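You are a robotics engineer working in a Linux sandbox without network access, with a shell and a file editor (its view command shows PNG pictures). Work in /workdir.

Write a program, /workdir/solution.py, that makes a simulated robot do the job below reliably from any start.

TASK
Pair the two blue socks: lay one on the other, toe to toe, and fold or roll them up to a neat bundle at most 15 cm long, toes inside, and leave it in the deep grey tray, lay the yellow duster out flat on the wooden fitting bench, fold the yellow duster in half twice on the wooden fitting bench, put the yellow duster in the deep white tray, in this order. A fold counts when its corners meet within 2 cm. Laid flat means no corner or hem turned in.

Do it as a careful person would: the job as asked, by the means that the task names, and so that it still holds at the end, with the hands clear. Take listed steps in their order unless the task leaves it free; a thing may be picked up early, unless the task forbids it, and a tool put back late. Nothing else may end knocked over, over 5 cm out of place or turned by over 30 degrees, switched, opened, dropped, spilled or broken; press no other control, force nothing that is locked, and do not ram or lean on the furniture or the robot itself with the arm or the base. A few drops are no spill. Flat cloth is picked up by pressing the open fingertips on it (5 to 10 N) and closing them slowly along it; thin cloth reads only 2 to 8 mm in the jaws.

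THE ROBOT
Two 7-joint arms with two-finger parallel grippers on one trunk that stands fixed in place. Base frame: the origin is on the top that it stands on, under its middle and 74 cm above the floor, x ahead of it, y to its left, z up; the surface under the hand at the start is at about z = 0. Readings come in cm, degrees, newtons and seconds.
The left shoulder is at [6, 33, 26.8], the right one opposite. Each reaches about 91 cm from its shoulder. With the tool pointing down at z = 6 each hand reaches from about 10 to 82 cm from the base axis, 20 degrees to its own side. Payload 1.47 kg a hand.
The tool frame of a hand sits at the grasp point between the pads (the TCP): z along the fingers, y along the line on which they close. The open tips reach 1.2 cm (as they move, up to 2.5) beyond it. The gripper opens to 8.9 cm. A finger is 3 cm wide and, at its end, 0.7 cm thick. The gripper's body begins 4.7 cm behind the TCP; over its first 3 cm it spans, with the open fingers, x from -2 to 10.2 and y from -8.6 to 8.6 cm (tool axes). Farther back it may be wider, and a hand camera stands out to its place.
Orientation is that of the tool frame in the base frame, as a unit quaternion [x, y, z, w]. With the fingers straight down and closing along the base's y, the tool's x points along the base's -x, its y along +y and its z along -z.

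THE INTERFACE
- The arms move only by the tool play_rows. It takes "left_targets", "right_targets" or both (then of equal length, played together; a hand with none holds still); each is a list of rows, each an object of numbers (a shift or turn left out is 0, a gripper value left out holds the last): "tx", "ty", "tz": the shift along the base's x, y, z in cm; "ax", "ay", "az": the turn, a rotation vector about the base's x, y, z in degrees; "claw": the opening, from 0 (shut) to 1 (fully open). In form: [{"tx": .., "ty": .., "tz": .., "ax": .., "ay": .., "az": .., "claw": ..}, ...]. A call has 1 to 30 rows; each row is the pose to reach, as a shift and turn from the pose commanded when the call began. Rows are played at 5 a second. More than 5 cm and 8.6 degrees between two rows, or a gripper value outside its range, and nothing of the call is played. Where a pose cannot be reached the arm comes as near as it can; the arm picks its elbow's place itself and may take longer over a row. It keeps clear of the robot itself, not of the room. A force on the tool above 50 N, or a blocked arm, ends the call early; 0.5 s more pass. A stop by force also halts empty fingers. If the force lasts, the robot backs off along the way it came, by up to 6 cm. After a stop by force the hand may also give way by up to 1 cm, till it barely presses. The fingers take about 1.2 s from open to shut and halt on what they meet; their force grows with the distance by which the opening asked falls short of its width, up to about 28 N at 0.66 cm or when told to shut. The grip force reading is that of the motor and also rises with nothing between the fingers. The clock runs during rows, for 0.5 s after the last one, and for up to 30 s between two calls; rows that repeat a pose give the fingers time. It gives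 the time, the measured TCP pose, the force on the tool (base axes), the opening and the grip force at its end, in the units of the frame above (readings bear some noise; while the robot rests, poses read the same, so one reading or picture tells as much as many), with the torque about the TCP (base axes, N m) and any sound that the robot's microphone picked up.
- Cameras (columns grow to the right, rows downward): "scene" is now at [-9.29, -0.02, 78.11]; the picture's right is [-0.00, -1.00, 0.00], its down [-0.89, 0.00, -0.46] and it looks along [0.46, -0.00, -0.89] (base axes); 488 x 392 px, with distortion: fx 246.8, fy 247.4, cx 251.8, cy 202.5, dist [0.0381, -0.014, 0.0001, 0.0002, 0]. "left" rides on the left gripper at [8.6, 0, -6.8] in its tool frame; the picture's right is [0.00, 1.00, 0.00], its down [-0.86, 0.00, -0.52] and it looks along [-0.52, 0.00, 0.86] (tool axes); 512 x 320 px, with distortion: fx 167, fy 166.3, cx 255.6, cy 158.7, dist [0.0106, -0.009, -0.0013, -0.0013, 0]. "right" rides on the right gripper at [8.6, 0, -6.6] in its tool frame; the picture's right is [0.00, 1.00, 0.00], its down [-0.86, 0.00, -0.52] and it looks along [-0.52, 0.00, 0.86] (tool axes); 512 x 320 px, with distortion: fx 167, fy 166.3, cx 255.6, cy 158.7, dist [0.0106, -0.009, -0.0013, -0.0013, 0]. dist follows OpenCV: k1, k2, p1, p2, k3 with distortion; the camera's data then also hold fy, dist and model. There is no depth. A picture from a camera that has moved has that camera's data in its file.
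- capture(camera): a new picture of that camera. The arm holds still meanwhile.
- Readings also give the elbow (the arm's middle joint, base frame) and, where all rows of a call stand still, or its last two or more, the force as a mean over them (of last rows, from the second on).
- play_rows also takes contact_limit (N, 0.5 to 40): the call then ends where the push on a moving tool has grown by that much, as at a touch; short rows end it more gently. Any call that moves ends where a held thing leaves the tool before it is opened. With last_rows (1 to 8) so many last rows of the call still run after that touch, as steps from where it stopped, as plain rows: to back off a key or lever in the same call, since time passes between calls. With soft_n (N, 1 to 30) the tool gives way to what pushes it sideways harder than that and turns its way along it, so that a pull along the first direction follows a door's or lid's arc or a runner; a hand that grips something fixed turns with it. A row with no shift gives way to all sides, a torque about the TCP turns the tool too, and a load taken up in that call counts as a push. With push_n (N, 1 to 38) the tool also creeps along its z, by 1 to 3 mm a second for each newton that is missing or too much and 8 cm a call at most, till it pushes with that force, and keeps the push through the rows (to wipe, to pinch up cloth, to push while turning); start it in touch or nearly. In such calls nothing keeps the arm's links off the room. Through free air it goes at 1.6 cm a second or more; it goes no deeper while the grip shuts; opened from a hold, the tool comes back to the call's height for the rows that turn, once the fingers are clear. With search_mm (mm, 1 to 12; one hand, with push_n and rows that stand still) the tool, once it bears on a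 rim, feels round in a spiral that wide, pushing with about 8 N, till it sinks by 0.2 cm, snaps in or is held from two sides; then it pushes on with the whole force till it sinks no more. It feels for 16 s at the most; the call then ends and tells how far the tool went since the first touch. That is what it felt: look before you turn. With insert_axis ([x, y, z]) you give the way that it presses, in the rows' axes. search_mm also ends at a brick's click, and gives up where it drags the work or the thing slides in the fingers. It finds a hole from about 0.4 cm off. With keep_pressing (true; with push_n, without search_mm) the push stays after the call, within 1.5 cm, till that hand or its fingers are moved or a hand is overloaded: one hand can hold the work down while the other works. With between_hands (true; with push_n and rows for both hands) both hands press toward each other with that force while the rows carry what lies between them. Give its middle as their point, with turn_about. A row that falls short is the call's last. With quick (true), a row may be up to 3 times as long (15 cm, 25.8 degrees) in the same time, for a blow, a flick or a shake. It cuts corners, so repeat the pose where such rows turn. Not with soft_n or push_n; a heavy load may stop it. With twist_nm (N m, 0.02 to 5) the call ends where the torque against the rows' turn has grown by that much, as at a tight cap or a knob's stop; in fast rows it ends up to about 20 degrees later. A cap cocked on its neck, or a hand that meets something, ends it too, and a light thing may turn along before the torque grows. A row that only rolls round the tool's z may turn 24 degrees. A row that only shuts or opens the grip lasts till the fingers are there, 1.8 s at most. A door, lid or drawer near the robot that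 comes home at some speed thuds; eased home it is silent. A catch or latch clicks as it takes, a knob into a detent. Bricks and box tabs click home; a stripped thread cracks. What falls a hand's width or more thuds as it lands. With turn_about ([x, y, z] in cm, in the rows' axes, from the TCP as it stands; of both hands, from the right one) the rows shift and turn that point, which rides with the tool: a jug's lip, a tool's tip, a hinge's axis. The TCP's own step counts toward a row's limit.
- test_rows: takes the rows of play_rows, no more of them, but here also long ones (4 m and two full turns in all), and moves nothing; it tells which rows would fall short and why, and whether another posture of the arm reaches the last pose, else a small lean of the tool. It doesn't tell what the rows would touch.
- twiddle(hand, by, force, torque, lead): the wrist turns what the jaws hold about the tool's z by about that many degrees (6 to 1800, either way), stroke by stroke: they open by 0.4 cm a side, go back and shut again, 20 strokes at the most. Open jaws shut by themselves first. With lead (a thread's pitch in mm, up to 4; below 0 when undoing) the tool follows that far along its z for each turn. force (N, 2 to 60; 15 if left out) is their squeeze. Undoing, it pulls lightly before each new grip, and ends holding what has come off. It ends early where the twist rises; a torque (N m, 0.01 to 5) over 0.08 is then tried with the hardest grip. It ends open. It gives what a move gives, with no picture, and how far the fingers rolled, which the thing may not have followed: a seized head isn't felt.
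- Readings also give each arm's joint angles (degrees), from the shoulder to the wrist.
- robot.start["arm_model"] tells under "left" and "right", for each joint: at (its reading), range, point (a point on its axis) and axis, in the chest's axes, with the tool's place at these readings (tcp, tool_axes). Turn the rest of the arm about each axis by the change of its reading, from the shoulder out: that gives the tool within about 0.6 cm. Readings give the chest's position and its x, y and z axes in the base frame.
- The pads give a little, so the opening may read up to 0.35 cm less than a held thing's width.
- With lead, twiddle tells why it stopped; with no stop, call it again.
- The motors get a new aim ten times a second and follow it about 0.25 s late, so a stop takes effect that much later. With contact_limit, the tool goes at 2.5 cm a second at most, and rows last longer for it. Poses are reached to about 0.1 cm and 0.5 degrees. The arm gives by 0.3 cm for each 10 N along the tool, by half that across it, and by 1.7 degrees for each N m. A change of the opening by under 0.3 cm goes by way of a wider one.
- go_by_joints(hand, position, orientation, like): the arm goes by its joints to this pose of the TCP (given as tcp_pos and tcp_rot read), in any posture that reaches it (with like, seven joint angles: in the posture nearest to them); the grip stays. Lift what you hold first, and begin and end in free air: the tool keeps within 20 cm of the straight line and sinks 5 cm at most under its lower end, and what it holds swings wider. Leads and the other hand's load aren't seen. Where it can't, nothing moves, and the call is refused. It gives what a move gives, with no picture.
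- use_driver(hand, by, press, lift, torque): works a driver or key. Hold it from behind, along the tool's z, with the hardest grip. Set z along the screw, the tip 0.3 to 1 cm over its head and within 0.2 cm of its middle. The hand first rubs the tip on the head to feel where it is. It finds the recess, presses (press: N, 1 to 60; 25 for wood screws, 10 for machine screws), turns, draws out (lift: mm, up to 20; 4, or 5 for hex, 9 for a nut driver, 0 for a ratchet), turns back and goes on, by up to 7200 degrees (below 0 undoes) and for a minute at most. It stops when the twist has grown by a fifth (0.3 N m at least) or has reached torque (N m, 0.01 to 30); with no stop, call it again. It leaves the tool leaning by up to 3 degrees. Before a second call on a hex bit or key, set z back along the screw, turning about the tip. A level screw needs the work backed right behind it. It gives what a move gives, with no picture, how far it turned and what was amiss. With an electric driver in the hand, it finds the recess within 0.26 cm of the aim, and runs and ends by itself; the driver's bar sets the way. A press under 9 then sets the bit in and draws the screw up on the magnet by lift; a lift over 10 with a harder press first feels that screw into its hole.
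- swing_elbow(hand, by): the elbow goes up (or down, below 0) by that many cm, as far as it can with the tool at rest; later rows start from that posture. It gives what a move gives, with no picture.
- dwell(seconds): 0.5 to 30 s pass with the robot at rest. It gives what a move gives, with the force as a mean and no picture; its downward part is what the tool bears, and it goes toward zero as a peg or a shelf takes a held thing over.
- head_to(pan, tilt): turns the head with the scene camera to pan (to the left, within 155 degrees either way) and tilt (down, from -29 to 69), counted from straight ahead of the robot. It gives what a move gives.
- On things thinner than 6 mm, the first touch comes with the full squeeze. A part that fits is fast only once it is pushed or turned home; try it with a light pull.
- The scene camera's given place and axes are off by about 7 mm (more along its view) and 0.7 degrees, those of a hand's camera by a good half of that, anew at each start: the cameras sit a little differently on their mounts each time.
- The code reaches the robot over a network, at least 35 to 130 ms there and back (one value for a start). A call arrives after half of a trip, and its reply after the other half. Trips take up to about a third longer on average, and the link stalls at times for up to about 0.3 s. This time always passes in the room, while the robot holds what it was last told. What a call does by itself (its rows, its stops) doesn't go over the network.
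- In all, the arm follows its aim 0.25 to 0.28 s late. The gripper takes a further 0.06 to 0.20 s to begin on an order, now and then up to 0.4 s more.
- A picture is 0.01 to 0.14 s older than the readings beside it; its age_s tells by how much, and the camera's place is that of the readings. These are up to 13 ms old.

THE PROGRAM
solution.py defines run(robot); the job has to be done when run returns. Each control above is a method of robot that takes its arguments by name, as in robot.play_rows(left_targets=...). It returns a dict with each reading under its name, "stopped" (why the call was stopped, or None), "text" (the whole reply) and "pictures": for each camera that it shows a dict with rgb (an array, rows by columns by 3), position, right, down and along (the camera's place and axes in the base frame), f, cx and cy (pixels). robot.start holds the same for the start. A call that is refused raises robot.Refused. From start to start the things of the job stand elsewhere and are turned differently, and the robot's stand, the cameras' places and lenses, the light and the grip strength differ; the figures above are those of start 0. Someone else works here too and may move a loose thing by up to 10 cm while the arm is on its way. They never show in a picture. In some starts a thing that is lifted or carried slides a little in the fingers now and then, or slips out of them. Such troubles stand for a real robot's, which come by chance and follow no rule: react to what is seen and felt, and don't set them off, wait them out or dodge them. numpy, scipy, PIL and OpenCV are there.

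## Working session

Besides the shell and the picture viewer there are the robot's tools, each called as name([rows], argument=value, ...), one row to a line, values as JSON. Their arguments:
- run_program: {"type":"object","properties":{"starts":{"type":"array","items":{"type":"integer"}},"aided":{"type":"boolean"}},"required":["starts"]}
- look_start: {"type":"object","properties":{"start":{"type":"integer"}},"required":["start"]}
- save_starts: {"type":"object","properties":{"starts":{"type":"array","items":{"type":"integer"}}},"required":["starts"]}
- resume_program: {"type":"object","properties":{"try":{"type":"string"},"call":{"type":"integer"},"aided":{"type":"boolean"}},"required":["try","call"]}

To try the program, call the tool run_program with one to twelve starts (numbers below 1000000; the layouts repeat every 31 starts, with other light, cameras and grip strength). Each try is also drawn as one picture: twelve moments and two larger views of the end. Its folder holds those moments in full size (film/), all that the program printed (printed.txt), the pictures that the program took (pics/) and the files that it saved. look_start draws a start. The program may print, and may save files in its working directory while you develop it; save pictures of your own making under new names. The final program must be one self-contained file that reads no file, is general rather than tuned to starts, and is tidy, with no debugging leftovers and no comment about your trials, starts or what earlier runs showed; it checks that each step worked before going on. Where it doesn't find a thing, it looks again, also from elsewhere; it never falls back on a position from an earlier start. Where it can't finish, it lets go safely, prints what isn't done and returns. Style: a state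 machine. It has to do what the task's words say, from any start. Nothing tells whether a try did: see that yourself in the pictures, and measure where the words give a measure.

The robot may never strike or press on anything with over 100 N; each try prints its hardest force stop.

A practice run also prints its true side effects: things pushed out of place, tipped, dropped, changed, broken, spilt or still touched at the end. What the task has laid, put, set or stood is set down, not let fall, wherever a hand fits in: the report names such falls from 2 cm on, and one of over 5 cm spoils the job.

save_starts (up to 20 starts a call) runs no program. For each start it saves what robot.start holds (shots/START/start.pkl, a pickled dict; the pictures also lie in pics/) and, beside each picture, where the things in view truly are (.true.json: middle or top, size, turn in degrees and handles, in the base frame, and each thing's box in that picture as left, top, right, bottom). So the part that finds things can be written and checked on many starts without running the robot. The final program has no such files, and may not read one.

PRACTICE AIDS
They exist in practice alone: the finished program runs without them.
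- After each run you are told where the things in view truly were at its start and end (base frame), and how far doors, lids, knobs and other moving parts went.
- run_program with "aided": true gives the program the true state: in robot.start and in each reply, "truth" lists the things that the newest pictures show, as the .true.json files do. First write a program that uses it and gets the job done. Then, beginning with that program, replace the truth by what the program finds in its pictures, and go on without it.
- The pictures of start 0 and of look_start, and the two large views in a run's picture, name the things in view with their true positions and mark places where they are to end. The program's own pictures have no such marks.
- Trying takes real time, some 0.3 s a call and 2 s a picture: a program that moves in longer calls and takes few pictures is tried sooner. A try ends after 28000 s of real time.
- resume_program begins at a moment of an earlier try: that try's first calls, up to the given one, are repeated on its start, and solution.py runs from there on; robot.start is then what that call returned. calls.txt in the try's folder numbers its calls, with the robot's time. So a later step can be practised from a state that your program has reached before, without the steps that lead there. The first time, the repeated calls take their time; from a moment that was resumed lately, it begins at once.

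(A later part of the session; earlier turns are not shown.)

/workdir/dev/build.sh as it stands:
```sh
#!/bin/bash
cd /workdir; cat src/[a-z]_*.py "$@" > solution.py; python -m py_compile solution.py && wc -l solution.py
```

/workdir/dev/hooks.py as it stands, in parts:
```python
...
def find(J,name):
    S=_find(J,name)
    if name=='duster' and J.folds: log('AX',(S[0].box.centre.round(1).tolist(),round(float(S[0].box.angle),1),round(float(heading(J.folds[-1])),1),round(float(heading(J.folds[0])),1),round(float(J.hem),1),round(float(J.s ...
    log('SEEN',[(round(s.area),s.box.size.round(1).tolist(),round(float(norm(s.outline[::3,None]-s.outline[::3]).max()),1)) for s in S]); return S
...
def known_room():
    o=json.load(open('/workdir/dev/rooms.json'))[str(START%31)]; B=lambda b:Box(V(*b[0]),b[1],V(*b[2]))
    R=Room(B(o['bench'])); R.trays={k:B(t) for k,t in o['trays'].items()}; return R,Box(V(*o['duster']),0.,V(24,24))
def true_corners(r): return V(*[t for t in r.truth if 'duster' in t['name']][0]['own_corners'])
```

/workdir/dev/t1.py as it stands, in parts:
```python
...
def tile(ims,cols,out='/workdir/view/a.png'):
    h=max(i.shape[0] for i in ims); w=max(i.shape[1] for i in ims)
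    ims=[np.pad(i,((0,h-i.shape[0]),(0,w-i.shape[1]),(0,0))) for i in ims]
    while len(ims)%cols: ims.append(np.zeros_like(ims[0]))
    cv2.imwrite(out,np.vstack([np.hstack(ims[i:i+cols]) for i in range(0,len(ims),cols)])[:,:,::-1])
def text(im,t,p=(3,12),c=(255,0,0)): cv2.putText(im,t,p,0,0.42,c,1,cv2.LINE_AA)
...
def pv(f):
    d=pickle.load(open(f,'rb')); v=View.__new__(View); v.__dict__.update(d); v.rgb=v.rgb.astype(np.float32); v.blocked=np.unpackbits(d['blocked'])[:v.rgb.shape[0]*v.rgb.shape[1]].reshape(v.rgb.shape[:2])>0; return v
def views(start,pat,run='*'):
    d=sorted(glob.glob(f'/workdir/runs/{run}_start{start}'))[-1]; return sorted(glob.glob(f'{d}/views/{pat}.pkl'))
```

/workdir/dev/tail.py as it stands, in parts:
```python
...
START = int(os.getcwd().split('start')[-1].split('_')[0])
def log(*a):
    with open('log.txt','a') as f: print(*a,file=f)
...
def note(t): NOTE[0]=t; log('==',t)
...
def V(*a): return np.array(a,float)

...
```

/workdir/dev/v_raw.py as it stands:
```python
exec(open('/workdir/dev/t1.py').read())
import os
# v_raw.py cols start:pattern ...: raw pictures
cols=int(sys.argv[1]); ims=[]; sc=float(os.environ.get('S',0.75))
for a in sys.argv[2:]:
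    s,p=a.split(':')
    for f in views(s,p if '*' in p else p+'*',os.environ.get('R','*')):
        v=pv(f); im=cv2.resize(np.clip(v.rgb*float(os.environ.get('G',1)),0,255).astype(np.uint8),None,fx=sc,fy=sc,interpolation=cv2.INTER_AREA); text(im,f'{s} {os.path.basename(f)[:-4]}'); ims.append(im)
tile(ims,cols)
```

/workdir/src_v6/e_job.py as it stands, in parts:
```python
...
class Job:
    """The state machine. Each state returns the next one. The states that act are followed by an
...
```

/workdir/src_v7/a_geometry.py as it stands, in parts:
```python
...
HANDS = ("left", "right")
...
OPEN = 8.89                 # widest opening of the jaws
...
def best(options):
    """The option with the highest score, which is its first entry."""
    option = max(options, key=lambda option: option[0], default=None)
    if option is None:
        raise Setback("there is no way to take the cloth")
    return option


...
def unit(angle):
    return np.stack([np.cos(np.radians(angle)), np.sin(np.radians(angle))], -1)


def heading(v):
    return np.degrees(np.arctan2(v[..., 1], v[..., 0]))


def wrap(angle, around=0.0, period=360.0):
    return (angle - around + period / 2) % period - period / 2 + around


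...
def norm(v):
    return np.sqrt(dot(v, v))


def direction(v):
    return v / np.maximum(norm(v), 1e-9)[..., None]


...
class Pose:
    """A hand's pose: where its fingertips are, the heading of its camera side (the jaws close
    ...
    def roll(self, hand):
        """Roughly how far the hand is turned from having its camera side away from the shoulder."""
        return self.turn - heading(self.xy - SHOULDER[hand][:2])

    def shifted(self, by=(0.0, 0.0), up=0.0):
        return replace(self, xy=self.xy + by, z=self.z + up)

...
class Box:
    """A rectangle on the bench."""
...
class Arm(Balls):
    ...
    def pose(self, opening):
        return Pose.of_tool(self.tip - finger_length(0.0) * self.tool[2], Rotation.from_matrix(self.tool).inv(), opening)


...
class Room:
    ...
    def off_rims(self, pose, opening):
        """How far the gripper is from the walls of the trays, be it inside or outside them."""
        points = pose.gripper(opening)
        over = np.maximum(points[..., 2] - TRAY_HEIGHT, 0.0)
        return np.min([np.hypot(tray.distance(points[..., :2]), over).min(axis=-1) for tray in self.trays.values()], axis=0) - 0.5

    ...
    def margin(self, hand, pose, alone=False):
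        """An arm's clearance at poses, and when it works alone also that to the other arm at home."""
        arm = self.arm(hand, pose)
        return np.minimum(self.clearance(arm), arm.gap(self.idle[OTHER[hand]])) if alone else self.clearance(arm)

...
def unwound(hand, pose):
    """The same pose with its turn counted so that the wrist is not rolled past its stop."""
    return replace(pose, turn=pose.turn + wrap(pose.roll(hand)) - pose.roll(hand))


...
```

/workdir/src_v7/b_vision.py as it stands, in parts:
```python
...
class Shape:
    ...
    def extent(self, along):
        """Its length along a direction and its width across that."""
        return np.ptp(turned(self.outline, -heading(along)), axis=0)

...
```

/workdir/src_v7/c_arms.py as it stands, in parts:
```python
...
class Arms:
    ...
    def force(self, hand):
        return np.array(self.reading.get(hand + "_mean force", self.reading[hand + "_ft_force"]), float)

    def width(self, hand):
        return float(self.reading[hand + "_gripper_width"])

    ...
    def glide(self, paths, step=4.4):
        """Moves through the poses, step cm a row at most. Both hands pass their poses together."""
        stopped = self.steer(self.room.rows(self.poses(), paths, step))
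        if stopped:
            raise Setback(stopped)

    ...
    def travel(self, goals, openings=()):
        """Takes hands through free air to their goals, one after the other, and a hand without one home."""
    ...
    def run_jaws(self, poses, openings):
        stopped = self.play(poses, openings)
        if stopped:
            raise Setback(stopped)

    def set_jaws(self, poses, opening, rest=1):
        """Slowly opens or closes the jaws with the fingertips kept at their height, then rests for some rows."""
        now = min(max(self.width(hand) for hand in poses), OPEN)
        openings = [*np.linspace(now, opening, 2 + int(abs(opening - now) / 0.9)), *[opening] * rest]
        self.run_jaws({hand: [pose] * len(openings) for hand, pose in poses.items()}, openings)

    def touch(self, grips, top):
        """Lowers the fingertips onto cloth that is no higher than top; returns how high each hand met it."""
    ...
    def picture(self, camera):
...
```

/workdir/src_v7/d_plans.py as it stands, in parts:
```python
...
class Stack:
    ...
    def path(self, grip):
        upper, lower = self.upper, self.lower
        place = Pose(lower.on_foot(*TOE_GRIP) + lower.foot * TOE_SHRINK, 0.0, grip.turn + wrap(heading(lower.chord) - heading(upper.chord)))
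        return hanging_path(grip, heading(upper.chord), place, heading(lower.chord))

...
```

```bash
cd /workdir; cat > dev/lab.py <<'E'
def look(J,tag='look'):
    note(tag); J.shapes=J.find('duster'); return J.shapes[0]
def frame(J):
    sh=J.shapes[0]; v,u=(unit(wrap(sh.box.angle,heading(f),90.)) for f in J.folds); J.folds=[v,u]; return u,v
def report(J,r,tag,fresh=True):
    if fresh: look(J)
    u,v=frame(J); c=true_corners(r)
    if not hasattr(J,'order'):
        i=c[:,2].argmin(); s=1 if c[(i+1)%4,2]<c[i-1,2] else -1; J.order=[(i+s*k)%4 for k in range(4)]
    c=c[J.order]; e=c[1:,:2]-c[0,:2]; f=lambda a:','.join('%.1f'%x for x in a); top=[t for t in r.truth if 'duster' in t['name']][0]['top_z']
    m=norm(c[:,None,:2]-c[:,:2]).max()
    log('R',tag,'m%.1f'%m,'u',f(e@u),'v',f(e@v),'z',f(c[:,2]),'top',top,'size',f(J.shapes[0].extent(u)),'area',round(J.shapes[0].area)); return m
def setup(r,run='031'):
    PEEK[0]=False; J=Job(r); R,_=known_room(); J.room=J.arms.room=R; J.find_tray=lambda n:R.trays[n]
    J.arms.opening={h:min(J.arms.width(h),OPEN) for h in HANDS}
    ax=[eval(l[3:]) for l in open(f'/workdir/runs/{run}_start{START}/log.txt') if l.startswith('AX')]; a=[x for x in ax if abs(wrap(x[2]-x[3]))>20][0]
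    J.hem,J.side=a[4:]; J.second=unit(a[2]); J.folds=[unit(a[3]),J.second]; J.places['duster']=Box(V(*a[0]),a[1],V(16,16)); J.half=Box(V(*ax[0][0]),a[2],V(30,15))
    return J
def one_hand(J,xy,turns,opening,leans=(np.zeros(2),),z=0.):
    opts=[]
    for h,t,l in product(HANDS,turns,leans):
        g=unwound(h,Pose(xy,z,t,l)); opts.append((min(J.room.margin(h,g,alone=True),1)+3*min(J.room.off_rims(g,opening),0.2)-norm(l)/100-abs(g.roll(h))/500-norm(J.arms.pose(h).xy-xy)/200-abs(J.arms.pose(h).turn-g.turn)/600,h,g))
    return best(opts)[1:]
def mid(J,r,way,off=(0,0),jaws=8.8,press=0.6,back=0.3,shut=0.,pace=0.9,wide=None,pics=True):
    A=J.arms; u,v=frame(J); sh=J.shapes[0]; d=direction(u*way[0]+v*way[1]); note('mid')
    h,g=one_hand(J,sh.box.centre+u*off[0]+v*off[1],[heading(d)+90,heading(d)-90],jaws); A.travel({h:g},{h:jaws}); z=A.touch({h:g},2.6)[h]; p=replace(g,z=max(z-press,0.03))
    ws=[jaws,*np.linspace(jaws,shut,2+int(jaws/pace)),shut,shut]; A.run_jaws({h:[p]*len(ws)},ws); F=A.force(h)[2]; w=A.width(h); A.picture(h)
    A.glide({h:[p.shifted(up=2),p.shifted(up=12)]},1.5); A.picture(h); c=true_corners(r); w2=A.width(h)
    A.glide({h:[p.shifted(d*3,12),p.shifted(up=12)]},3.)
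    z2=A.touch({h:g},3.5)[h]; A.picture(h); A.set_jaws({h:replace(g,z=z2-back)},wide or jaws); A.picture(h); A.glide({h:[replace(g,z=4.),replace(g,z=11.)]},2.)
    log('MID z%.2f F%.0f w%.2f>%.2f z2 %.2f hang'%(z,F,w,w2,z2),c[J.order,2]); return report(J,r,f'mid{way}{off} j{jaws} p{press} b{back}')
def main(r): exec(open('/workdir/dev/steps.py').read(),globals(),dict(r=r))
E
cat > dev/steps.py <<'E'
J=setup(r); report(J,r,'start')
mid(J,r,(1,0)); mid(J,r,(0,1)); mid(J,r,(1,-1))
E
cat > dev/ll.sh <<'E'
#!/bin/bash
# newest run: result lines, and its pictures
cd /workdir; d=$(ls -d runs/*_start* | tail -1); grep -E '^([A-Z]+ |Trace|  File|\w*Error|start|end|\w*Setback|NoWay)' $d/log.txt | grep -vE '^(AX|SEEN|CPU)' | cut -c1-200
[ -n "$1" ] && R=$(basename $d | cut -c1-3) S=${S:-0.6} python dev/v_raw.py $1 "${d##*start}:${2:-*_*}"
E
chmod +x dev/ll.sh; dev/build.sh dev/tail.py dev/hooks.py dev/lab.py
```

```text
2148 solution.py
```

resume_program(try="031_start414", call=106, aided=true)

```text
start 414: the program ran to its end; ended at 329 s after 55 calls; force stops 0; side effects: none; picture: runs/032_start414/film.png
truly, at the start (base frame, cm): blue sock middle [40.0, 58.7, 0.3], its own corners (two of the hem, then the upper outer ends) [[21.9, 63.0, 0.6], [39.3, 50.2, 0.2], [59.4, 60.1, 0.3], [55.6, 66.7, 0.6]], the middle of its top edge [37.2, 59.8, 0.2], 100% lying open; blue sock middle [40.0, 47.0, 0.3], its own corners (two of the hem, then the upper outer ends) [[21.9, 51.3, 0.6], [39.3, 38.5, 0.2], [59.4, 48.4, 0.3], [55.6, 55.0, 0.6]], the middle of its top edge [37.2, 48.1, 0.2], 100% lying open; yellow duster middle [56.2, 32.5, 1.9], its own corners [[65.4, 38.7, 1.5], [64.6, 28.0, 0.3], [45.4, 26.5, 0.5], [60.3, 42.5, 1.5]], 30%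 lying open; wooden fitting bench top [34.5, -0.5, 0.0], turned -90.0 degrees; deep white tray top [22.3, 17.4, 0.4], turned -98.0 degrees; deep white tray middle [22.3, 17.4, 2.3], turned -98.0 degrees; deep grey tray middle [8.3, 51.4, 2.3], turned -90.0 degrees
truly, at the end (base frame, cm): blue sock middle [40.0, 58.7, 0.3], its own corners (two of the hem, then the upper outer ends) [[21.9, 63.0, 0.6], [39.3, 50.2, 0.2], [59.4, 60.1, 0.3], [55.6, 66.7, 0.6]], the middle of its top edge [37.2, 59.8, 0.2], 100% lying open; blue sock middle [40.0, 47.0, 0.3], its own corners (two of the hem, then the upper outer ends) [[21.9, 51.3, 0.6], [39.3, 38.5, 0.2], [59.4, 48.4, 0.3], [55.6, 55.0, 0.6]], the middle of its top edge [37.2, 48.1, 0.2], 100% lying open; yellow duster middle [47.6, -11.4, 1.7], its own corners [[52.5, -7.5, 0.3], [53.9, -5.2, 3.4], [54.0, -4.1, 1.9], [54.0, -5.1, 1.0]], 24% lying open; wooden fitting bench top [34.5, -0.5, 0.0], turned -90.0 degrees; deep white tray top [22.3, 17.4, 0.4], turned -98.0 degrees; deep grey tray middle [8.3, 51.4, 2.3], turned -90.0 degrees; deep white tray middle [22.3, 17.4, 2.3], turned -98.0 degrees
```

```bash
cd /workdir; dev/ll.sh 5
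```

```text
start 414 Tue Dec 22 21:13:52 2026
R start m1.3 u 1.1,1.3,0.3 v -0.1,0.1,-0.3 z 0.3,0.8,1.8,2.8 top 3.8 size 15.1,15.3 area 222
MID z1.61 F10 w2.49>2.16 z2 3.33 hang [ 8.5  8.7  9.5 11.7]
R mid(1, 0)(0, 0) j8.8 p0.6 b0.3 m4.5 u 4.1,4.5,4.1 v -0.7,-0.1,-0.5 z 0.3,0.3,0.9,2.8 top 5.9 size 11.8,16.5 area 169
MID z2.31 F11 w2.55>2.43 z2 2.63 hang [ 8.8  9.3 10.  12. ]
R mid(0, 1)(0, 0) j8.8 p0.6 b0.3 m4.8 u 4.0,4.4,3.6 v 1.3,1.7,1.7 z 0.3,0.3,0.9,2.5 top 4.1 size 13.6,15.3 area 198
MID z2.01 F10 w2.13>2.06 z2 2.12 hang [10.4 13.3 14.4 16.2]
R mid(1, -1)(0, 0) j8.8 p0.6 b0.3 m3.7 u 2.2,3.2,2.2 v 1.7,1.8,1.6 z 0.3,1.0,1.9,3.4 top 3.8 size 14.2,15.5 area 207
end Tue Dec 22 21:21:17 2026
```

```bash
cd /workdir; ls -la view/a.png; ls runs | tail -2
```

```text
-rw-r--r-- 1 agent agent 1251217 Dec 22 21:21 view/a.png
031_start433
032_start414
```

View /workdir/view/a.png

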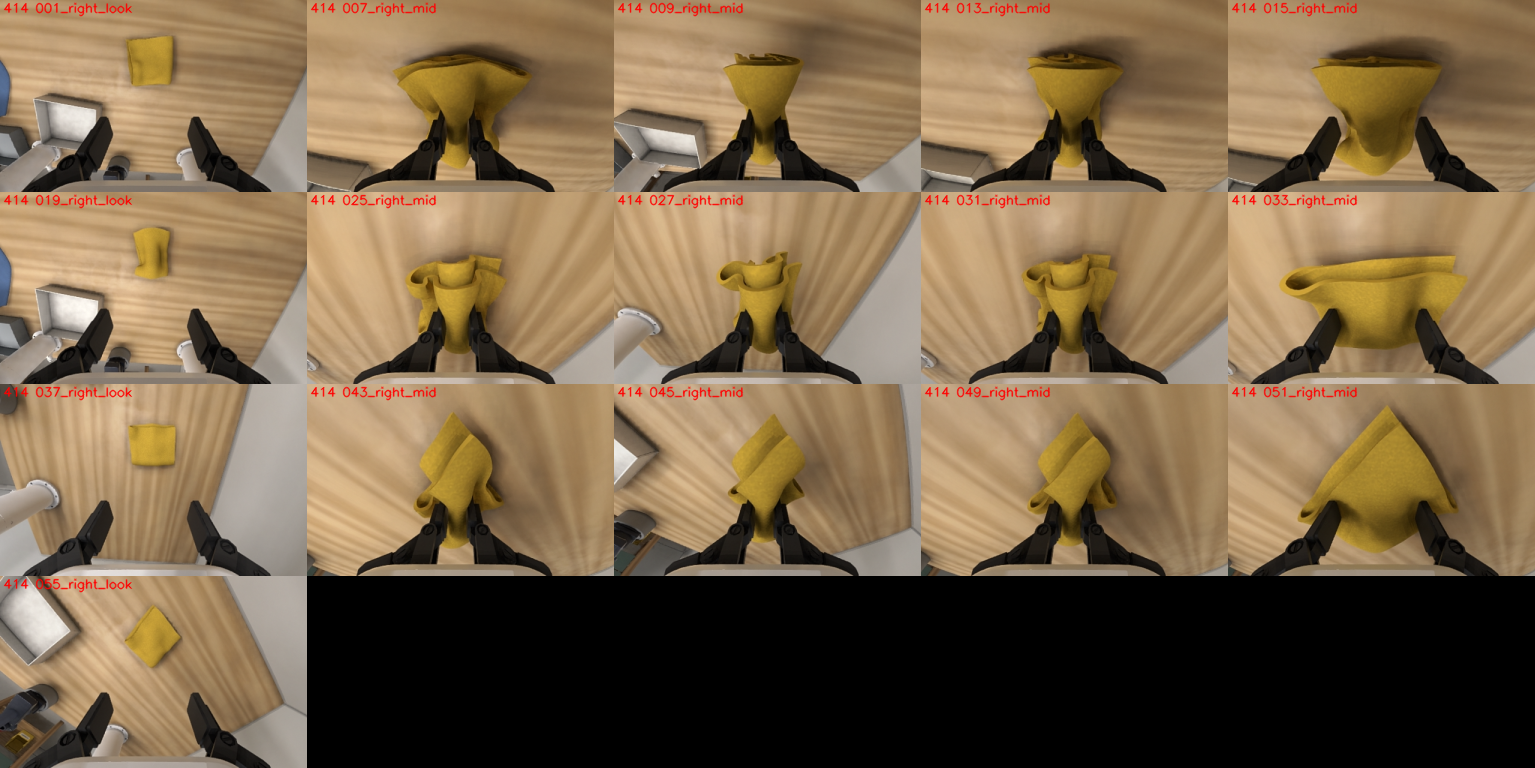

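```bash
cd /workdir; python dev/t_f2r.py '030_start*' '031_start*' '029_start*' 2>/dev/null | cut -c1-215 | head -50; ls runs/030_start372/views | grep quarter | tr '\n' ' '
```

```text
030 372 as     W27.1 s [ 1.5 -0. ] [ 1.3  1.9] G [ 4.9 -6.5] E [-4.5 -7.3] slide [-0.   0.1] L2 [ 1.6  0. ] L3 [ 1.9  0.5] L4 [ 0.9 -1.5] z [ 1.5  2.4] m2.1 1.12
030 373 as     W29.3 s [ 0.1 -1.2] [ 0.9 -1. ] G [ 5.2 -8.2] E [-6.  -8.3] slide [ 0.   0.1] L2 [ 0.2 -1. ] L3 [ 1.2 -1.6] L4 [-0.  -0.4] z [ 1.6  1.6] m1.9 1.18
030 376 as     W27.4 s [ 0.6 -0.4] [ 0.7 -0.4] G [ 5.4 -8.7] E [-5.8 -8.2] slide [ 0.1 -0. ] L2 [ 0.5 -0.2] L3 [ 1.9 -0.5] L4 [ 0.   0.2] z [ 1.1  2.4] m1.9 1.73
030 379 as     W29.7 s [ 0.4 -1.3] [ 0.8 -0.4] G [ 4.9 -7.7] E [-6.3 -8.1] slide [-0.1 -0.1] L2 [ 0.4 -1.2] L3 [ 1.2 -1.5] L4 [-0.5 -0.9] z [ 1.2  2.4] m1.9 1.16
030 380 as     W27.5 s [ 0.7 -0.2] [ 0.9 -0.2] G [ 5.3 -8.7] E [-5.6 -8.4] slide [-0.3  0. ] L2 [ 0.7 -0.1] L3 [ 2.4 -1.3] L4 [ 0.8 -0.9] z [ 0.9  2.2] m2.8 0.89
030 380 as     W29.1 s [ 0.8 -0.9] [ 0.4 -1. ] G [ 5.1 -8.3] E [-5.4 -7.9] slide [ 0.1  0. ] L2 [ 0.9 -0.8] L3 [ 2.3 -0.9] L4 [ 0.9  0.2] z [ 1.1  2.1] m2.5 1.11
030 381 as     W27.4 s [ 1.1 -0.7] [ 1.2  0.4] G [ 5.2 -8.4] E [-5.2 -8.7] slide [-0.1 -0.1] L2 [ 1.1 -0.6] L3 [ 2.4 -0.5] L4 [ 1.  -1.4] z [ 1.4  2.2] m2.4 1.01
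030 383 as     W27.3 s [ 0.4 -0.5] [ 0.6 -0.8] G [ 5.  -8.6] E [-5.9 -8.4] slide [-0.4 -0. ] L2 [ 0.5 -0.2] L3 [ 3.2 -2. ] L4 [ 0.1 -0.6] z [ 0.3  2.4] m3.8 0.94
030 383 as     W29.6 s [ 0.8 -1.1] [ 1.2  0.1] G [ 5.2 -7.9] E [-5.5 -7.8] slide [ 0.2  0. ] L2 [ 0.8 -1.1] L3 [ 1.2  0.2] L4 [ 0.6 -0.3] z [ 1.3  2.4] m1.4 1.16
030 386 as     W27.0 s [ 0.   0.1] [ 0.1 -0.5] G [ 4.3 -8.2] E [-6.6 -8.2] slide [-0.3 -0.1] L2 [ 0.1  0.2] L3 [ 1.4 -1.2] L4 [-0.7 -1. ] z [ 1.2  2.5] m2.1 0.89
030 387 as     W27.2 s [ 0.5 -0.4] [ 0.4 -0.1] G [ 5.  -8.1] E [-5.5 -8.5] slide [ 0.1  0. ] L2 [ 0.6 -0.4] L3 [ 1.6 -0.6] L4 [ 0.2 -0.5] z [ 1.2  2. ] m1.7 0.77
030 387 as     W27.9 s [ 0.8 -0.3] [ 1.3  0. ] G [ 5.3 -8.6] E [-6.  -8.6] slide [-0.5  0.1] L2 [ 0.8 -0.3] L3 [ 2.1 -1. ] L4 [ 0.7 -1. ] z [ 1.1  2.2] m2.3 0.87
030 391 as     W29.3 s [-0.4 -0. ] [ 0.6 -1. ] G [ 4.9 -7.9] E [-6.1 -7.6] slide [ 0.  0.] L2 [-0.4  0.2] L3 [ 0.8 -0. ] L4 [-2.6  0. ] z [ 0.6  5.3] m3.4 1.07
030 392 as     W27.7 s [ 0.7 -0.6] [ 1.3  0.9] G [ 5.1 -7.8] E [-5.7 -8.4] slide [-0.3  0. ] L2 [ 0.9 -0.2] L3 [ 2.1 -0.9] L4 [ 0.8 -1.8] z [ 1.6  2.2] m2.3 1.56
030 392 as     W27.6 s [ 0.7 -0.3] [ 0.8  0.4] G [ 4.9 -7.6] E [-5.7 -8.2] slide [-0.3  0.1] L2 [ 0.8 -0.3] L3 [ 1.4 -1. ] L4 [-0.4 -1.3] z [ 1.2  2.4] m1.8 0.88
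030 402 as     W27.8 s [ 0.3 -0.3] [ 1.4 -0.1] G [ 4.8 -8.2] E [-6.  -8.2] slide [-0.4 -0. ] L2 [ 0.3 -0.2] L3 [ 1.9 -1.1] L4 [ 0.8 -1. ] z [ 1.1  1.9] m2.2 0.96
031 404 as  -1 W29.4 s [ 0.9 -1.1] [ 1.2 -0.6] G [ 5.  -8.3] E [-6.1 -8. ] slide [-0.3 -0.1] L2 [ 0.9 -1.1] L3 [ 0.8 -0.5] L4 [-4.5 -0.4] z [ 1.4  5.1] m5.4 1.02
031 407 as  -1 W27.3 s [ 0.6 -0.5] [ 0.8 -1. ] G [ 5.5 -8.7] E [-5.5 -8.4] slide [ 0.1 -0.1] L2 [ 0.6 -0.4] L3 [ 1.6 -1.1] L4 [ 0.1 -0.4] z [ 0.9  2.2] m1.9 1.44
031 410 as  -1 W29.4 s [ 1.3 -1.8] [ 1.9  0.1] G [ 4.9 -8.1] E [-5.7 -7.9] slide [ 0.  0.] L2 [ 1.4 -1.5] L3 [ 0.7 -0.8] L4 [-0.3 -0.8] z [ 1.4  2. ] m2.1 0.92
031 412 as 1.5 W27.3 s [ 0.7  0.3] [ 0.8  0.6] G [ 4.9 -5.4] E [-6.3 -5.5] slide [-0.2  0.1] L2 [ 0.6  0.4] L3 [ 2.  -0.8] L4 [-0.  -0.9] z [ 1.8  2.2] m2.2 1.25
031 414 as 1.5 W27.6 s [ 1.  0.] [ 1.1  0.3] G [ 5.3 -5.5] E [-5.9 -5.7] slide [-0.1  0.1] L2 [ 1.1 -0.1] L3 [ 1.3  0.2] L4 [ 0.3 -0.3] z [ 1.8  2.8] m1.3 0.94
031 417 as 1.5 W27.7 s [ 1.  -0.6] [ 1.  0.] G [ 5.3 -4.9] E [-6.3 -5.5] slide [-0.5  0.1] L2 [ 1.  -0.4] L3 [ 2.3 -1.9] L4 [ 0.6 -2.2] z [ 1.5  2.1] m2.9 0.89
031 418 as 3.5 W27.5 s [ 0.9  0.2] [ 0.8  1. ] G [ 5.6 -3.4] E [-5.7 -3.8] slide [-0.1  0.1] L2 [ 1.   0.3] L3 [ 2.1 -1.2] L4 [-0.1 -1.5] z [ 2.3  2.6] m2.4 1.07
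031 422 as 3.5 W26.8 s [ 0.9  0. ] [ 0.6  0.7] G [ 4.6 -3. ] E [-6.  -3.6] slide [ 0.  0.] L2 [ 0.9  0.3] L3 [ 1.5 -1.3] L4 [-0.3 -1.5] z [ 1.8  2.3] m2.1 0.92
031 423 as 3.5 W27.6 s [ 0.6  0.2] [ 0.9  0.6] G [ 5.1 -3.1] E [-6.5 -3.8] slide [-0.2  0.1] L2 [ 0.6  0.2] L3 [ 0.6 -0.8] L4 [-1.1 -1.3] z [ 2.   2.5] m2.3 0.93
031 433 as 3.5 W27.6 s [ 1.2 -0.1] [ 1.5  1.8] G [ 5.6 -2.8] E [-5.2 -3.5] slide [-0.6  0.3] L2 [ 1.2 -0. ] L3 [ 1.   0.8] L4 [-4.9 -1. ] z [ 3.4  3.8] m6.2 0.85
029   1 as  -1 W29.6 s [ 0.8  0.4] [ 1.1  0.7] G [ 5.3 -7.7] E [-5.5 -7.5] slide [ 0.   0.1] L2 [ 0.9  0.5] L3 [ 1.4  0.9] L4 [ 0.7 -0. ] z [ 1.3  2.2] m1.7 1.18
029  19 as  -1 W27.8 s [ 0.3  0.7] [ 1.   0.8] G [ 5.1 -7.5] E [-5.8 -7.4] slide [ 0.5  0.4] L2 [ 0.2  1.1] L3 [ 0.3  0.3] L4 [-1.  -0.2] z [ 1.5  2.4] m1.8 1.44
062_right_fold_in_quarter.pkl 
```

```bash
cd /workdir; cat > dev/v_zoom.py <<'E'
exec(open('/workdir/dev/t1.py').read())
import os
# v_zoom.py cols start:pattern:slice ...: the middle of hand pictures, enlarged
ims=[]; sc=float(os.environ.get('S',1.4)); x0,x1,y0,y1=eval(os.environ.get('B','156,356,90,260'))
for a in sys.argv[2:]:
    s,p,*k=a.split(':'); fs=views(s,p,os.environ.get('R','*'))
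    for f in ([fs[int(i)] for i in k[0].split(',') if -len(fs)<=int(i)<len(fs)] if k else fs):
        im=cv2.resize(np.clip(pv(f).rgb[y0:y1,x0:x1]*float(os.environ.get('G',1.1)),0,255).astype(np.uint8),None,fx=sc,fy=sc,interpolation=cv2.INTER_CUBIC); text(im,f'{s} {os.path.basename(f)[:3]}'); ims.append(im)
tile(ims,int(sys.argv[1]))
E
R=030 S=1.25 python dev/v_zoom.py 6 372:*quarter*:1,2,3 373:*quarter*:1,2,3 376:*quarter*:1,2,3 379:*quarter*:1,2,3 380:*quarter*:1,2,3 381:*quarter*:1,2,3 383:*quarter*:1,2,3 386:*quarter*:1,2,3
```

```text
(no output)
```

View /workdir/view/a.png

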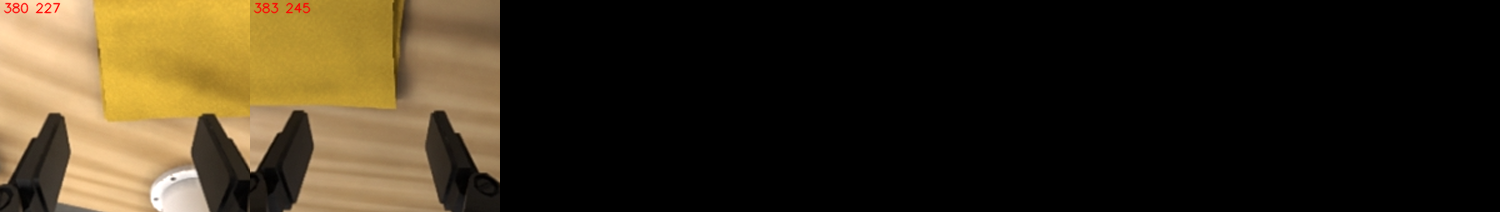

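```bash
cd /workdir; for d in runs/02[89]_start*; do echo -n "$d:$(ls $d/views | grep -c quarter) "; done; echo; R=028 S=1.25 python dev/v_zoom.py 6 0:*quarter*:1,2,3 1:*quarter*:1,2,3 8:*quarter*:1,2,3 11:*quarter*:1,2,3 15:*quarter*:1,2,3 20:*quarter*:1,2,3 2:*quarter*:1,2,3 13:*quarter*:1,2,3
```

```text
runs/028_start0:4 runs/028_start1:4 runs/028_start10:4 runs/028_start11:0 runs/028_start13:4 runs/028_start15:4 runs/028_start2:4 runs/028_start20:8 runs/028_start24:4 runs/028_start3:4 runs/028_start5:0 runs/028_start8:8 runs/029_start0:0 runs/029_start1:4 runs/029_start11:0 runs/029_start14:0 runs/029_start15:0 runs/029_start19:4 runs/029_start20:0 runs/029_start30:0 runs/029_start4:0 runs/029_start7:0 runs/029_start8:0 runs/029_start9:0 
```

View /workdir/view/a.png

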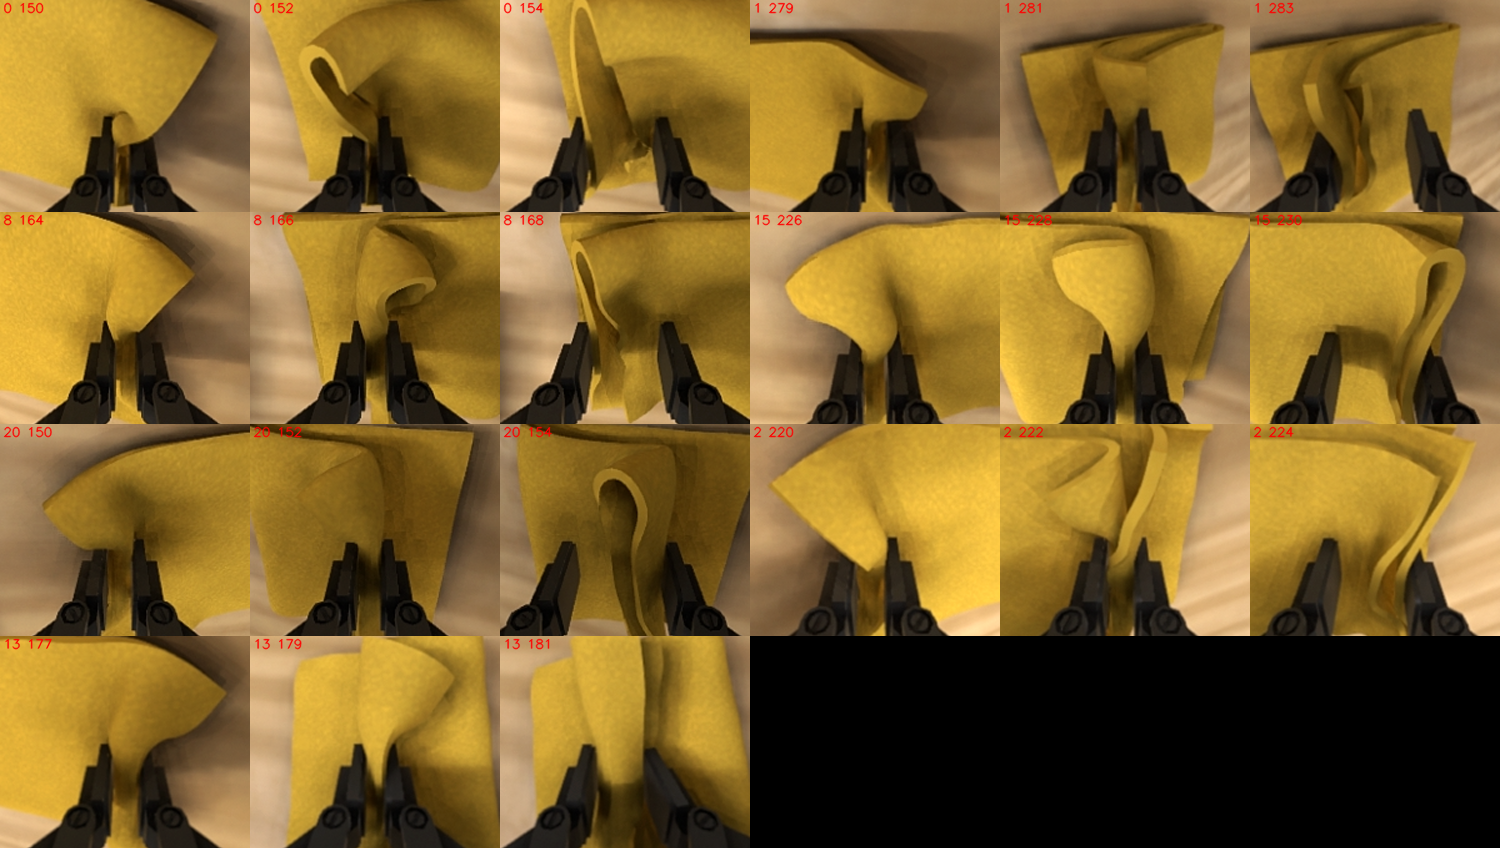

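```bash
cd /workdir; cat dev/t_f1r.py; python dev/t_f1r.py '030_start*' '031_start*' 2>&1 | cut -c1-230 | head -60
```

```text
import glob,re,json,sys,numpy as np
np.set_printoptions(precision=1,suppress=True,linewidth=200,sign=' ')
def blocks(pat):
    for f in sorted(glob.glob(f'/workdir/runs/{pat}/log.txt')):
        L=open(f).read().split('\n')
        for i,l in enumerate(L):
            if l.startswith('== fold_in_half'):
                B=[]
                for k in L[i+1:]:
                    B.append(k)
                    if k.startswith('SEEN'): break
                yield f.split('/')[3],B
tcp=lambda l,h:np.array(json.loads(re.search(r' %s (\[[^]]*\]) F'%h,l)[1]))
cs=lambda l:np.array(json.loads(re.search(r'(\[\[.*\]\])',l)[1]))
R=[]
for pat in sys.argv[1:]:
  for name,B in blocks(pat):
    if any(b.startswith('SETBACK') for b in B): continue
    T=[cs(b) for b in B if 'T yell' in b]; h=[i for i,b in enumerate(B) if b.startswith('HELD')]
    if len(T)<2 or not h: continue
    h=h[0]; a,b=T[0],T[-1]; W=list(map(float,B[h].split()[1:]))
    moved=np.argsort(-np.linalg.norm((b-a)[:,:2],axis=1)); m,s=moved[:2],moved[2:]; out=name[:3]+name[9:].rjust(4)
    v=(a[s].mean(0)-a[m].mean(0))[:2]; v/=np.linalg.norm(v); u=np.array([-v[1],v[0]]); skew=((b[m].sum(0)-b[s].sum(0))[:2]@u); u*=np.sign(skew); F=np.array([u,v]).T; o=[]
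    for k,w in zip('lr',W):
        g=tcp(B[h-1],k); e=tcp([x for x in B[h:] if 'play_rows' in x][0],k)
        i=m[np.argmin(np.linalg.norm(a[m,:2]-g[:2],axis=1))]; j=s[np.argmin(np.linalg.norm(a[s,:2]-e[:2],axis=1))]
        G=(g[:2]-a[i,:2])@F; E=(e[:2]-a[j,:2])@F; sl=(b[j]-a[j])[:2]@F; err=(b[i]-b[j])[:2]@F; aim=np.array([E[0]-G[0],E[1]+G[1]]); res=err+sl-aim
        side=int(np.sign((a[i]-a[m].mean(0))[:2]@u)); R.append([side,w,*G,*E,*aim,*sl,*res,*err,b[i,2]]); o.append((side,f' |{k} w{w:.2f} G{G} aim{aim} sl{sl} res{res} err{err} z{b[i,2]}'))
    if '-q' not in sys.argv: print(out,*[x[1] for x in sorted(o)])
R=np.array(R); np.set_printoptions(precision=2)
print('side w Gu Gv Eu Ev aimu aimv slu slv resu resv erru errv z')
for s in(-1,1): print(R[R[:,0]==s].mean(0),'\n',R[R[:,0]==s].std(0))
030 372  |l w0.47 G[ 1.3  4.3] aim[ 0.8 -0.1] sl[-0.   0.3] res[ 0.4  2.3] err[ 1.2  1.9] z1.4  |r w0.79 G[-1.1  3.7] aim[ 1.3 -0.6] sl[-0.   0.3] res[ 0.2  1. ] err[ 1.5 -0. ] z0.8
030 373  |l w0.66 G[ 1.   3.8] aim[ 0.6 -0.6] sl[-0.2  0.1] res[ 0.1 -0.3] err[ 1.  -0.9] z1.8  |r w0.69 G[-1.   3.9] aim[ 0.3 -0.5] sl[ 0.1  0.3] res[-0.1 -0.4] err[ 0.1 -1.2] z2.0
030 376  |r w1.08 G[ 1.2  3.9] aim[ 0.5 -0.7] sl[-0.1  0.2] res[ 0.1  0.5] err[ 0.6 -0.4] z1.9  |l w0.71 G[-1.2  3.7] aim[ 0.6 -0.9] sl[ 0.   0.1] res[-0.   0.6] err[ 0.5 -0.4] z1.8
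030 379  |r w0.73 G[ 1.   3.6] aim[ 0.7 -1.2] sl[-0.2 -0.3] res[-0.1  0.5] err[ 0.8 -0.4] z1.6  |l w0.79 G[-1.1  3.9] aim[ 0.4 -1. ] sl[-0.1  0.2] res[-0.1 -0. ] err[ 0.4 -1.2] z1.5
030 380  |r w0.64 G[ 1.2  3.7] aim[ 0.5 -0.5] sl[-0.1  0.2] res[ 0.3  0.5] err[ 0.9 -0.2] z1.8  |l w0.67 G[-1.2  3.8] aim[ 1.2 -0.3] sl[ 0.3  0.5] res[-0.2  0.5] err[ 0.7 -0.2] z1.7
030 380  |l w0.78 G[ 1.3  3.8] aim[ 0.3 -0.8] sl[ 0.   0.2] res[ 0.2 -0. ] err[ 0.4 -1. ] z2.1  |r w0.77 G[-1.2  3.8] aim[ 1.2 -0.6] sl[-0.   0.3] res[-0.4  0. ] err[ 0.8 -0.9] z1.5
030 381  |r w0.65 G[ 1.1  4.1] aim[ 0.8 -0.6] sl[-0.1  0. ] res[ 0.3  1. ] err[ 1.3  0.4] z1.3  |l w0.61 G[-1.4  3.8] aim[ 1.2 -1. ] sl[ 0.   0.1] res[-0.   0.3] err[ 1.1 -0.8] z1.8
030 383  |r w0.63 G[ 1.1  3.9] aim[ 0.5 -0.5] sl[ 0.   0.2] res[ 0.1 -0.1] err[ 0.6 -0.8] z2.2  |l w0.73 G[-1.2  3.8] aim[ 0.7 -0.5] sl[ 0.   0.2] res[-0.2  0.2] err[ 0.4 -0.5] z1.9
030 383  |r w0.60 G[ 0.9  4. ] aim[ 1.1 -0.3] sl[ 0.  -0.2] res[ 0.1  0.2] err[ 1.2  0.1] z1.6  |l w0.50 G[-0.8  3.7] aim[ 0.5 -0.8] sl[ 0.  0.] res[ 0.3 -0.3] err[ 0.9 -1.1] z1.4
030 386  |r w0.52 G[ 1.2  3.9] aim[ 0.7 -0.4] sl[ 0.   0.3] res[-0.6  0.2] err[ 0.2 -0.5] z2.0  |l w0.84 G[-1.3  3.8] aim[ 0.8  0. ] sl[ 0.2  0.5] res[-0.6  0.6] err[ 0.   0.1] z1.7
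030 387  |l w0.72 G[ 1.2  3.9] aim[ 0.2 -0.3] sl[-0.1  0.1] res[ 0.   0.3] err[ 0.4 -0.1] z1.9  |r w0.81 G[-1.6  3.7] aim[ 0.7 -0.9] sl[ 0.1  0.1] res[-0.1  0.6] err[ 0.5 -0.4] z1.6
030 387  |r w0.60 G[ 0.7  3.8] aim[ 1.2 -0.6] sl[ 0.  0.] res[ 0.1  0.6] err[ 1.3  0. ] z1.8  |l w0.72 G[-1.2  3.8] aim[ 0.9 -0.9] sl[ 0.1  0. ] res[ 0.   0.6] err[ 0.8 -0.3] z1.4
030 391  |r w0.69 G[-1.5  2.1] aim[ 3.2 -2.4] sl[-0.2  0.1] res[-2.9  1.4] err[ 0.5 -1.1] z3.1  |l w0.47 G[-0.8  4.2] aim[-0.4 -0.1] sl[ 0.  -0.3] res[ 0.  -0.2] err[-0.4  0. ] z2.0
030 392  |r w0.78 G[ 1.1  3.6] aim[ 0.7 -0.8] sl[-0.3 -0.4] res[ 0.1  1.4] err[ 1.2  0.9] z1.0  |l w0.69 G[-1.2  4. ] aim[ 0.9 -0.5] sl[-0.2  0.2] res[-0.3  0.2] err[ 0.7 -0.6] z2.3
030 392  |r w1.15 G[ 0.8  4.2] aim[ 1.  0.] sl[ 0.  0.] res[-0.2  0.4] err[ 0.8  0.4] z1.8  |l w0.66 G[-1.3  4. ] aim[ 0.9 -0.5] sl[ 0.1  0.3] res[-0.   0.5] err[ 0.7 -0.3] z1.5
030 402  |r w0.69 G[ 0.8  3.7] aim[ 1.2 -0.9] sl[-0.  -0.1] res[ 0.2  0.7] err[ 1.4 -0.1] z1.7  |l w0.73 G[-1.   3.8] aim[ 0.5 -0.6] sl[ 0.   0.2] res[-0.2  0.5] err[ 0.3 -0.3] z1.4
031 403  |l w0.46 G[ 1.3  4.1] aim[ 0.9  0.2] sl[-0.2  0.1] res[ 0.6  2.3] err[ 1.7  2.3] z1.2  |r w0.66 G[-1.1  3.9] aim[ 1.1 -0.2] sl[-0.1  0.5] res[ 0.1  0.6] err[ 1.3 -0.1] z1.1
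031 404  |l w0.58 G[ 1.   3.9] aim[ 1.1 -0.5] sl[-0.1  0. ] res[-0.  -0.2] err[ 1.2 -0.7] z2.2  |r w0.59 G[-1.3  3.8] aim[ 1.2 -0.5] sl[ 0.1  0.2] res[-0.1 -0.4] err[ 0.9 -1.1] z1.8
031 407  |r w0.60 G[ 1.5  3.6] aim[ 0.2 -0.8] sl[ 0.   0.1] res[ 0.8 -0.2] err[ 0.9 -1.1] z2.2  |l w0.63 G[-1.4  3.9] aim[ 1.2 -0.6] sl[ 0.   0.4] res[-0.5  0.4] err[ 0.7 -0.6] z1.6
031 410  |l w0.67 G[ 1.1  4. ] aim[ 1.2  0.1] sl[-0.1 -0. ] res[ 0.5 -0.2] err[ 1.7 -0.1] z1.6  |r w0.75 G[-1.3  3.5] aim[ 1.8 -0.6] sl[ 0.2  0.3] res[-0.3 -0.9] err[ 1.4 -1.9] z2.2
031 412  |r w0.76 G[ 0.7  3.8] aim[ 1.1 -0.3] sl[ 0.1  0.2] res[-0.2  1.1] err[ 0.8  0.6] z0.6  |l w0.71 G[-1.4  4.1] aim[ 1.   0.1] sl[ 0.2  0. ] res[-0.3  0.3] err[ 0.5  0.4] z1.8
031 414  |r w0.46 G[ 0.9  4.2] aim[ 1.1 -0.4] sl[-0.1 -0.1] res[-0.1  0.6] err[ 1.1  0.3] z1.6  |l w0.48 G[-1.4  3.9] aim[ 1.3 -0.3] sl[-0.   0.1] res[-0.3  0.4] err[ 1.  0.] z0.8
031 417  |l w0.85 G[ 0.8  3.8] aim[ 1.2 -0.5] sl[ 0.  0.] res[-0.2  0.6] err[ 1.   0.1] z1.7  |r w1.14 G[-0.9  3.9] aim[ 1.  -0.4] sl[-0.   0.4] res[ 0.   0.4] err[ 1.  -0.4] z1.7
031 418  |r w1.01 G[ 1.6  4.3] aim[ 0.7  0.2] sl[-0.2 -0.1] res[ 0.   0.6] err[ 0.9  1. ] z1.4  |l w0.86 G[-1.1  4. ] aim[ 1.2 -0. ] sl[-0.1  0.5] res[-0.4  0.9] err[ 0.9  0.4] z0.7
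031 422  |r w1.12 G[ 1.   4.2] aim[ 0.8  0.4] sl[ 0.1  0.2] res[-0.1  0.5] err[ 0.6  0.7] z1.6  |l w0.70 G[-1.2  4.1] aim[ 1.1  0.2] sl[ 0.1  0.3] res[-0.1  0.1] err[ 0.9  0. ] z1.6
031 423  |r w0.87 G[ 1.2  3.7] aim[ 0.6 -0.5] sl[-0.2  0. ] res[ 0.2  1. ] err[ 1.   0.6] z1.5  |l w0.65 G[-1.2  3.8] aim[ 0.9 -0.4] sl[ 0.3 -0. ] res[ 0.   0.5] err[ 0.6  0.1] z1.7
031 433  |r w0.47 G[ 1.2  4.2] aim[ 0.8  0. ] sl[-0.   0.1] res[ 0.8  1.8] err[ 1.6  1.7] z1.1  |l w0.49 G[-1.1  4. ] aim[ 1.2 -0.1] sl[-0.   0.2] res[-0.   0.4] err[ 1.2  0.1] z0.8
side w Gu Gv Eu Ev aimu aimv slu slv resu resv erru errv z
[-1.    0.71  1.    3.86  1.88 -4.33  0.88 -0.47 -0.07  0.04  0.02  0.65  0.97  0.13  1.69] 
 [ 0.    0.19  0.54  0.4   0.21  0.23  0.54  0.53  0.1   0.16  0.64  0.69  0.39  0.88  0.46]
[ 1.    0.7  -1.19  3.86 -0.27 -4.32  0.91 -0.46  0.04  0.22 -0.14  0.27  0.73 -0.41  1.56] 
 [ 0.    0.14  0.18  0.14  0.36  0.27  0.42  0.32  0.12  0.19  0.21  0.41  0.42  0.53  0.41]
```

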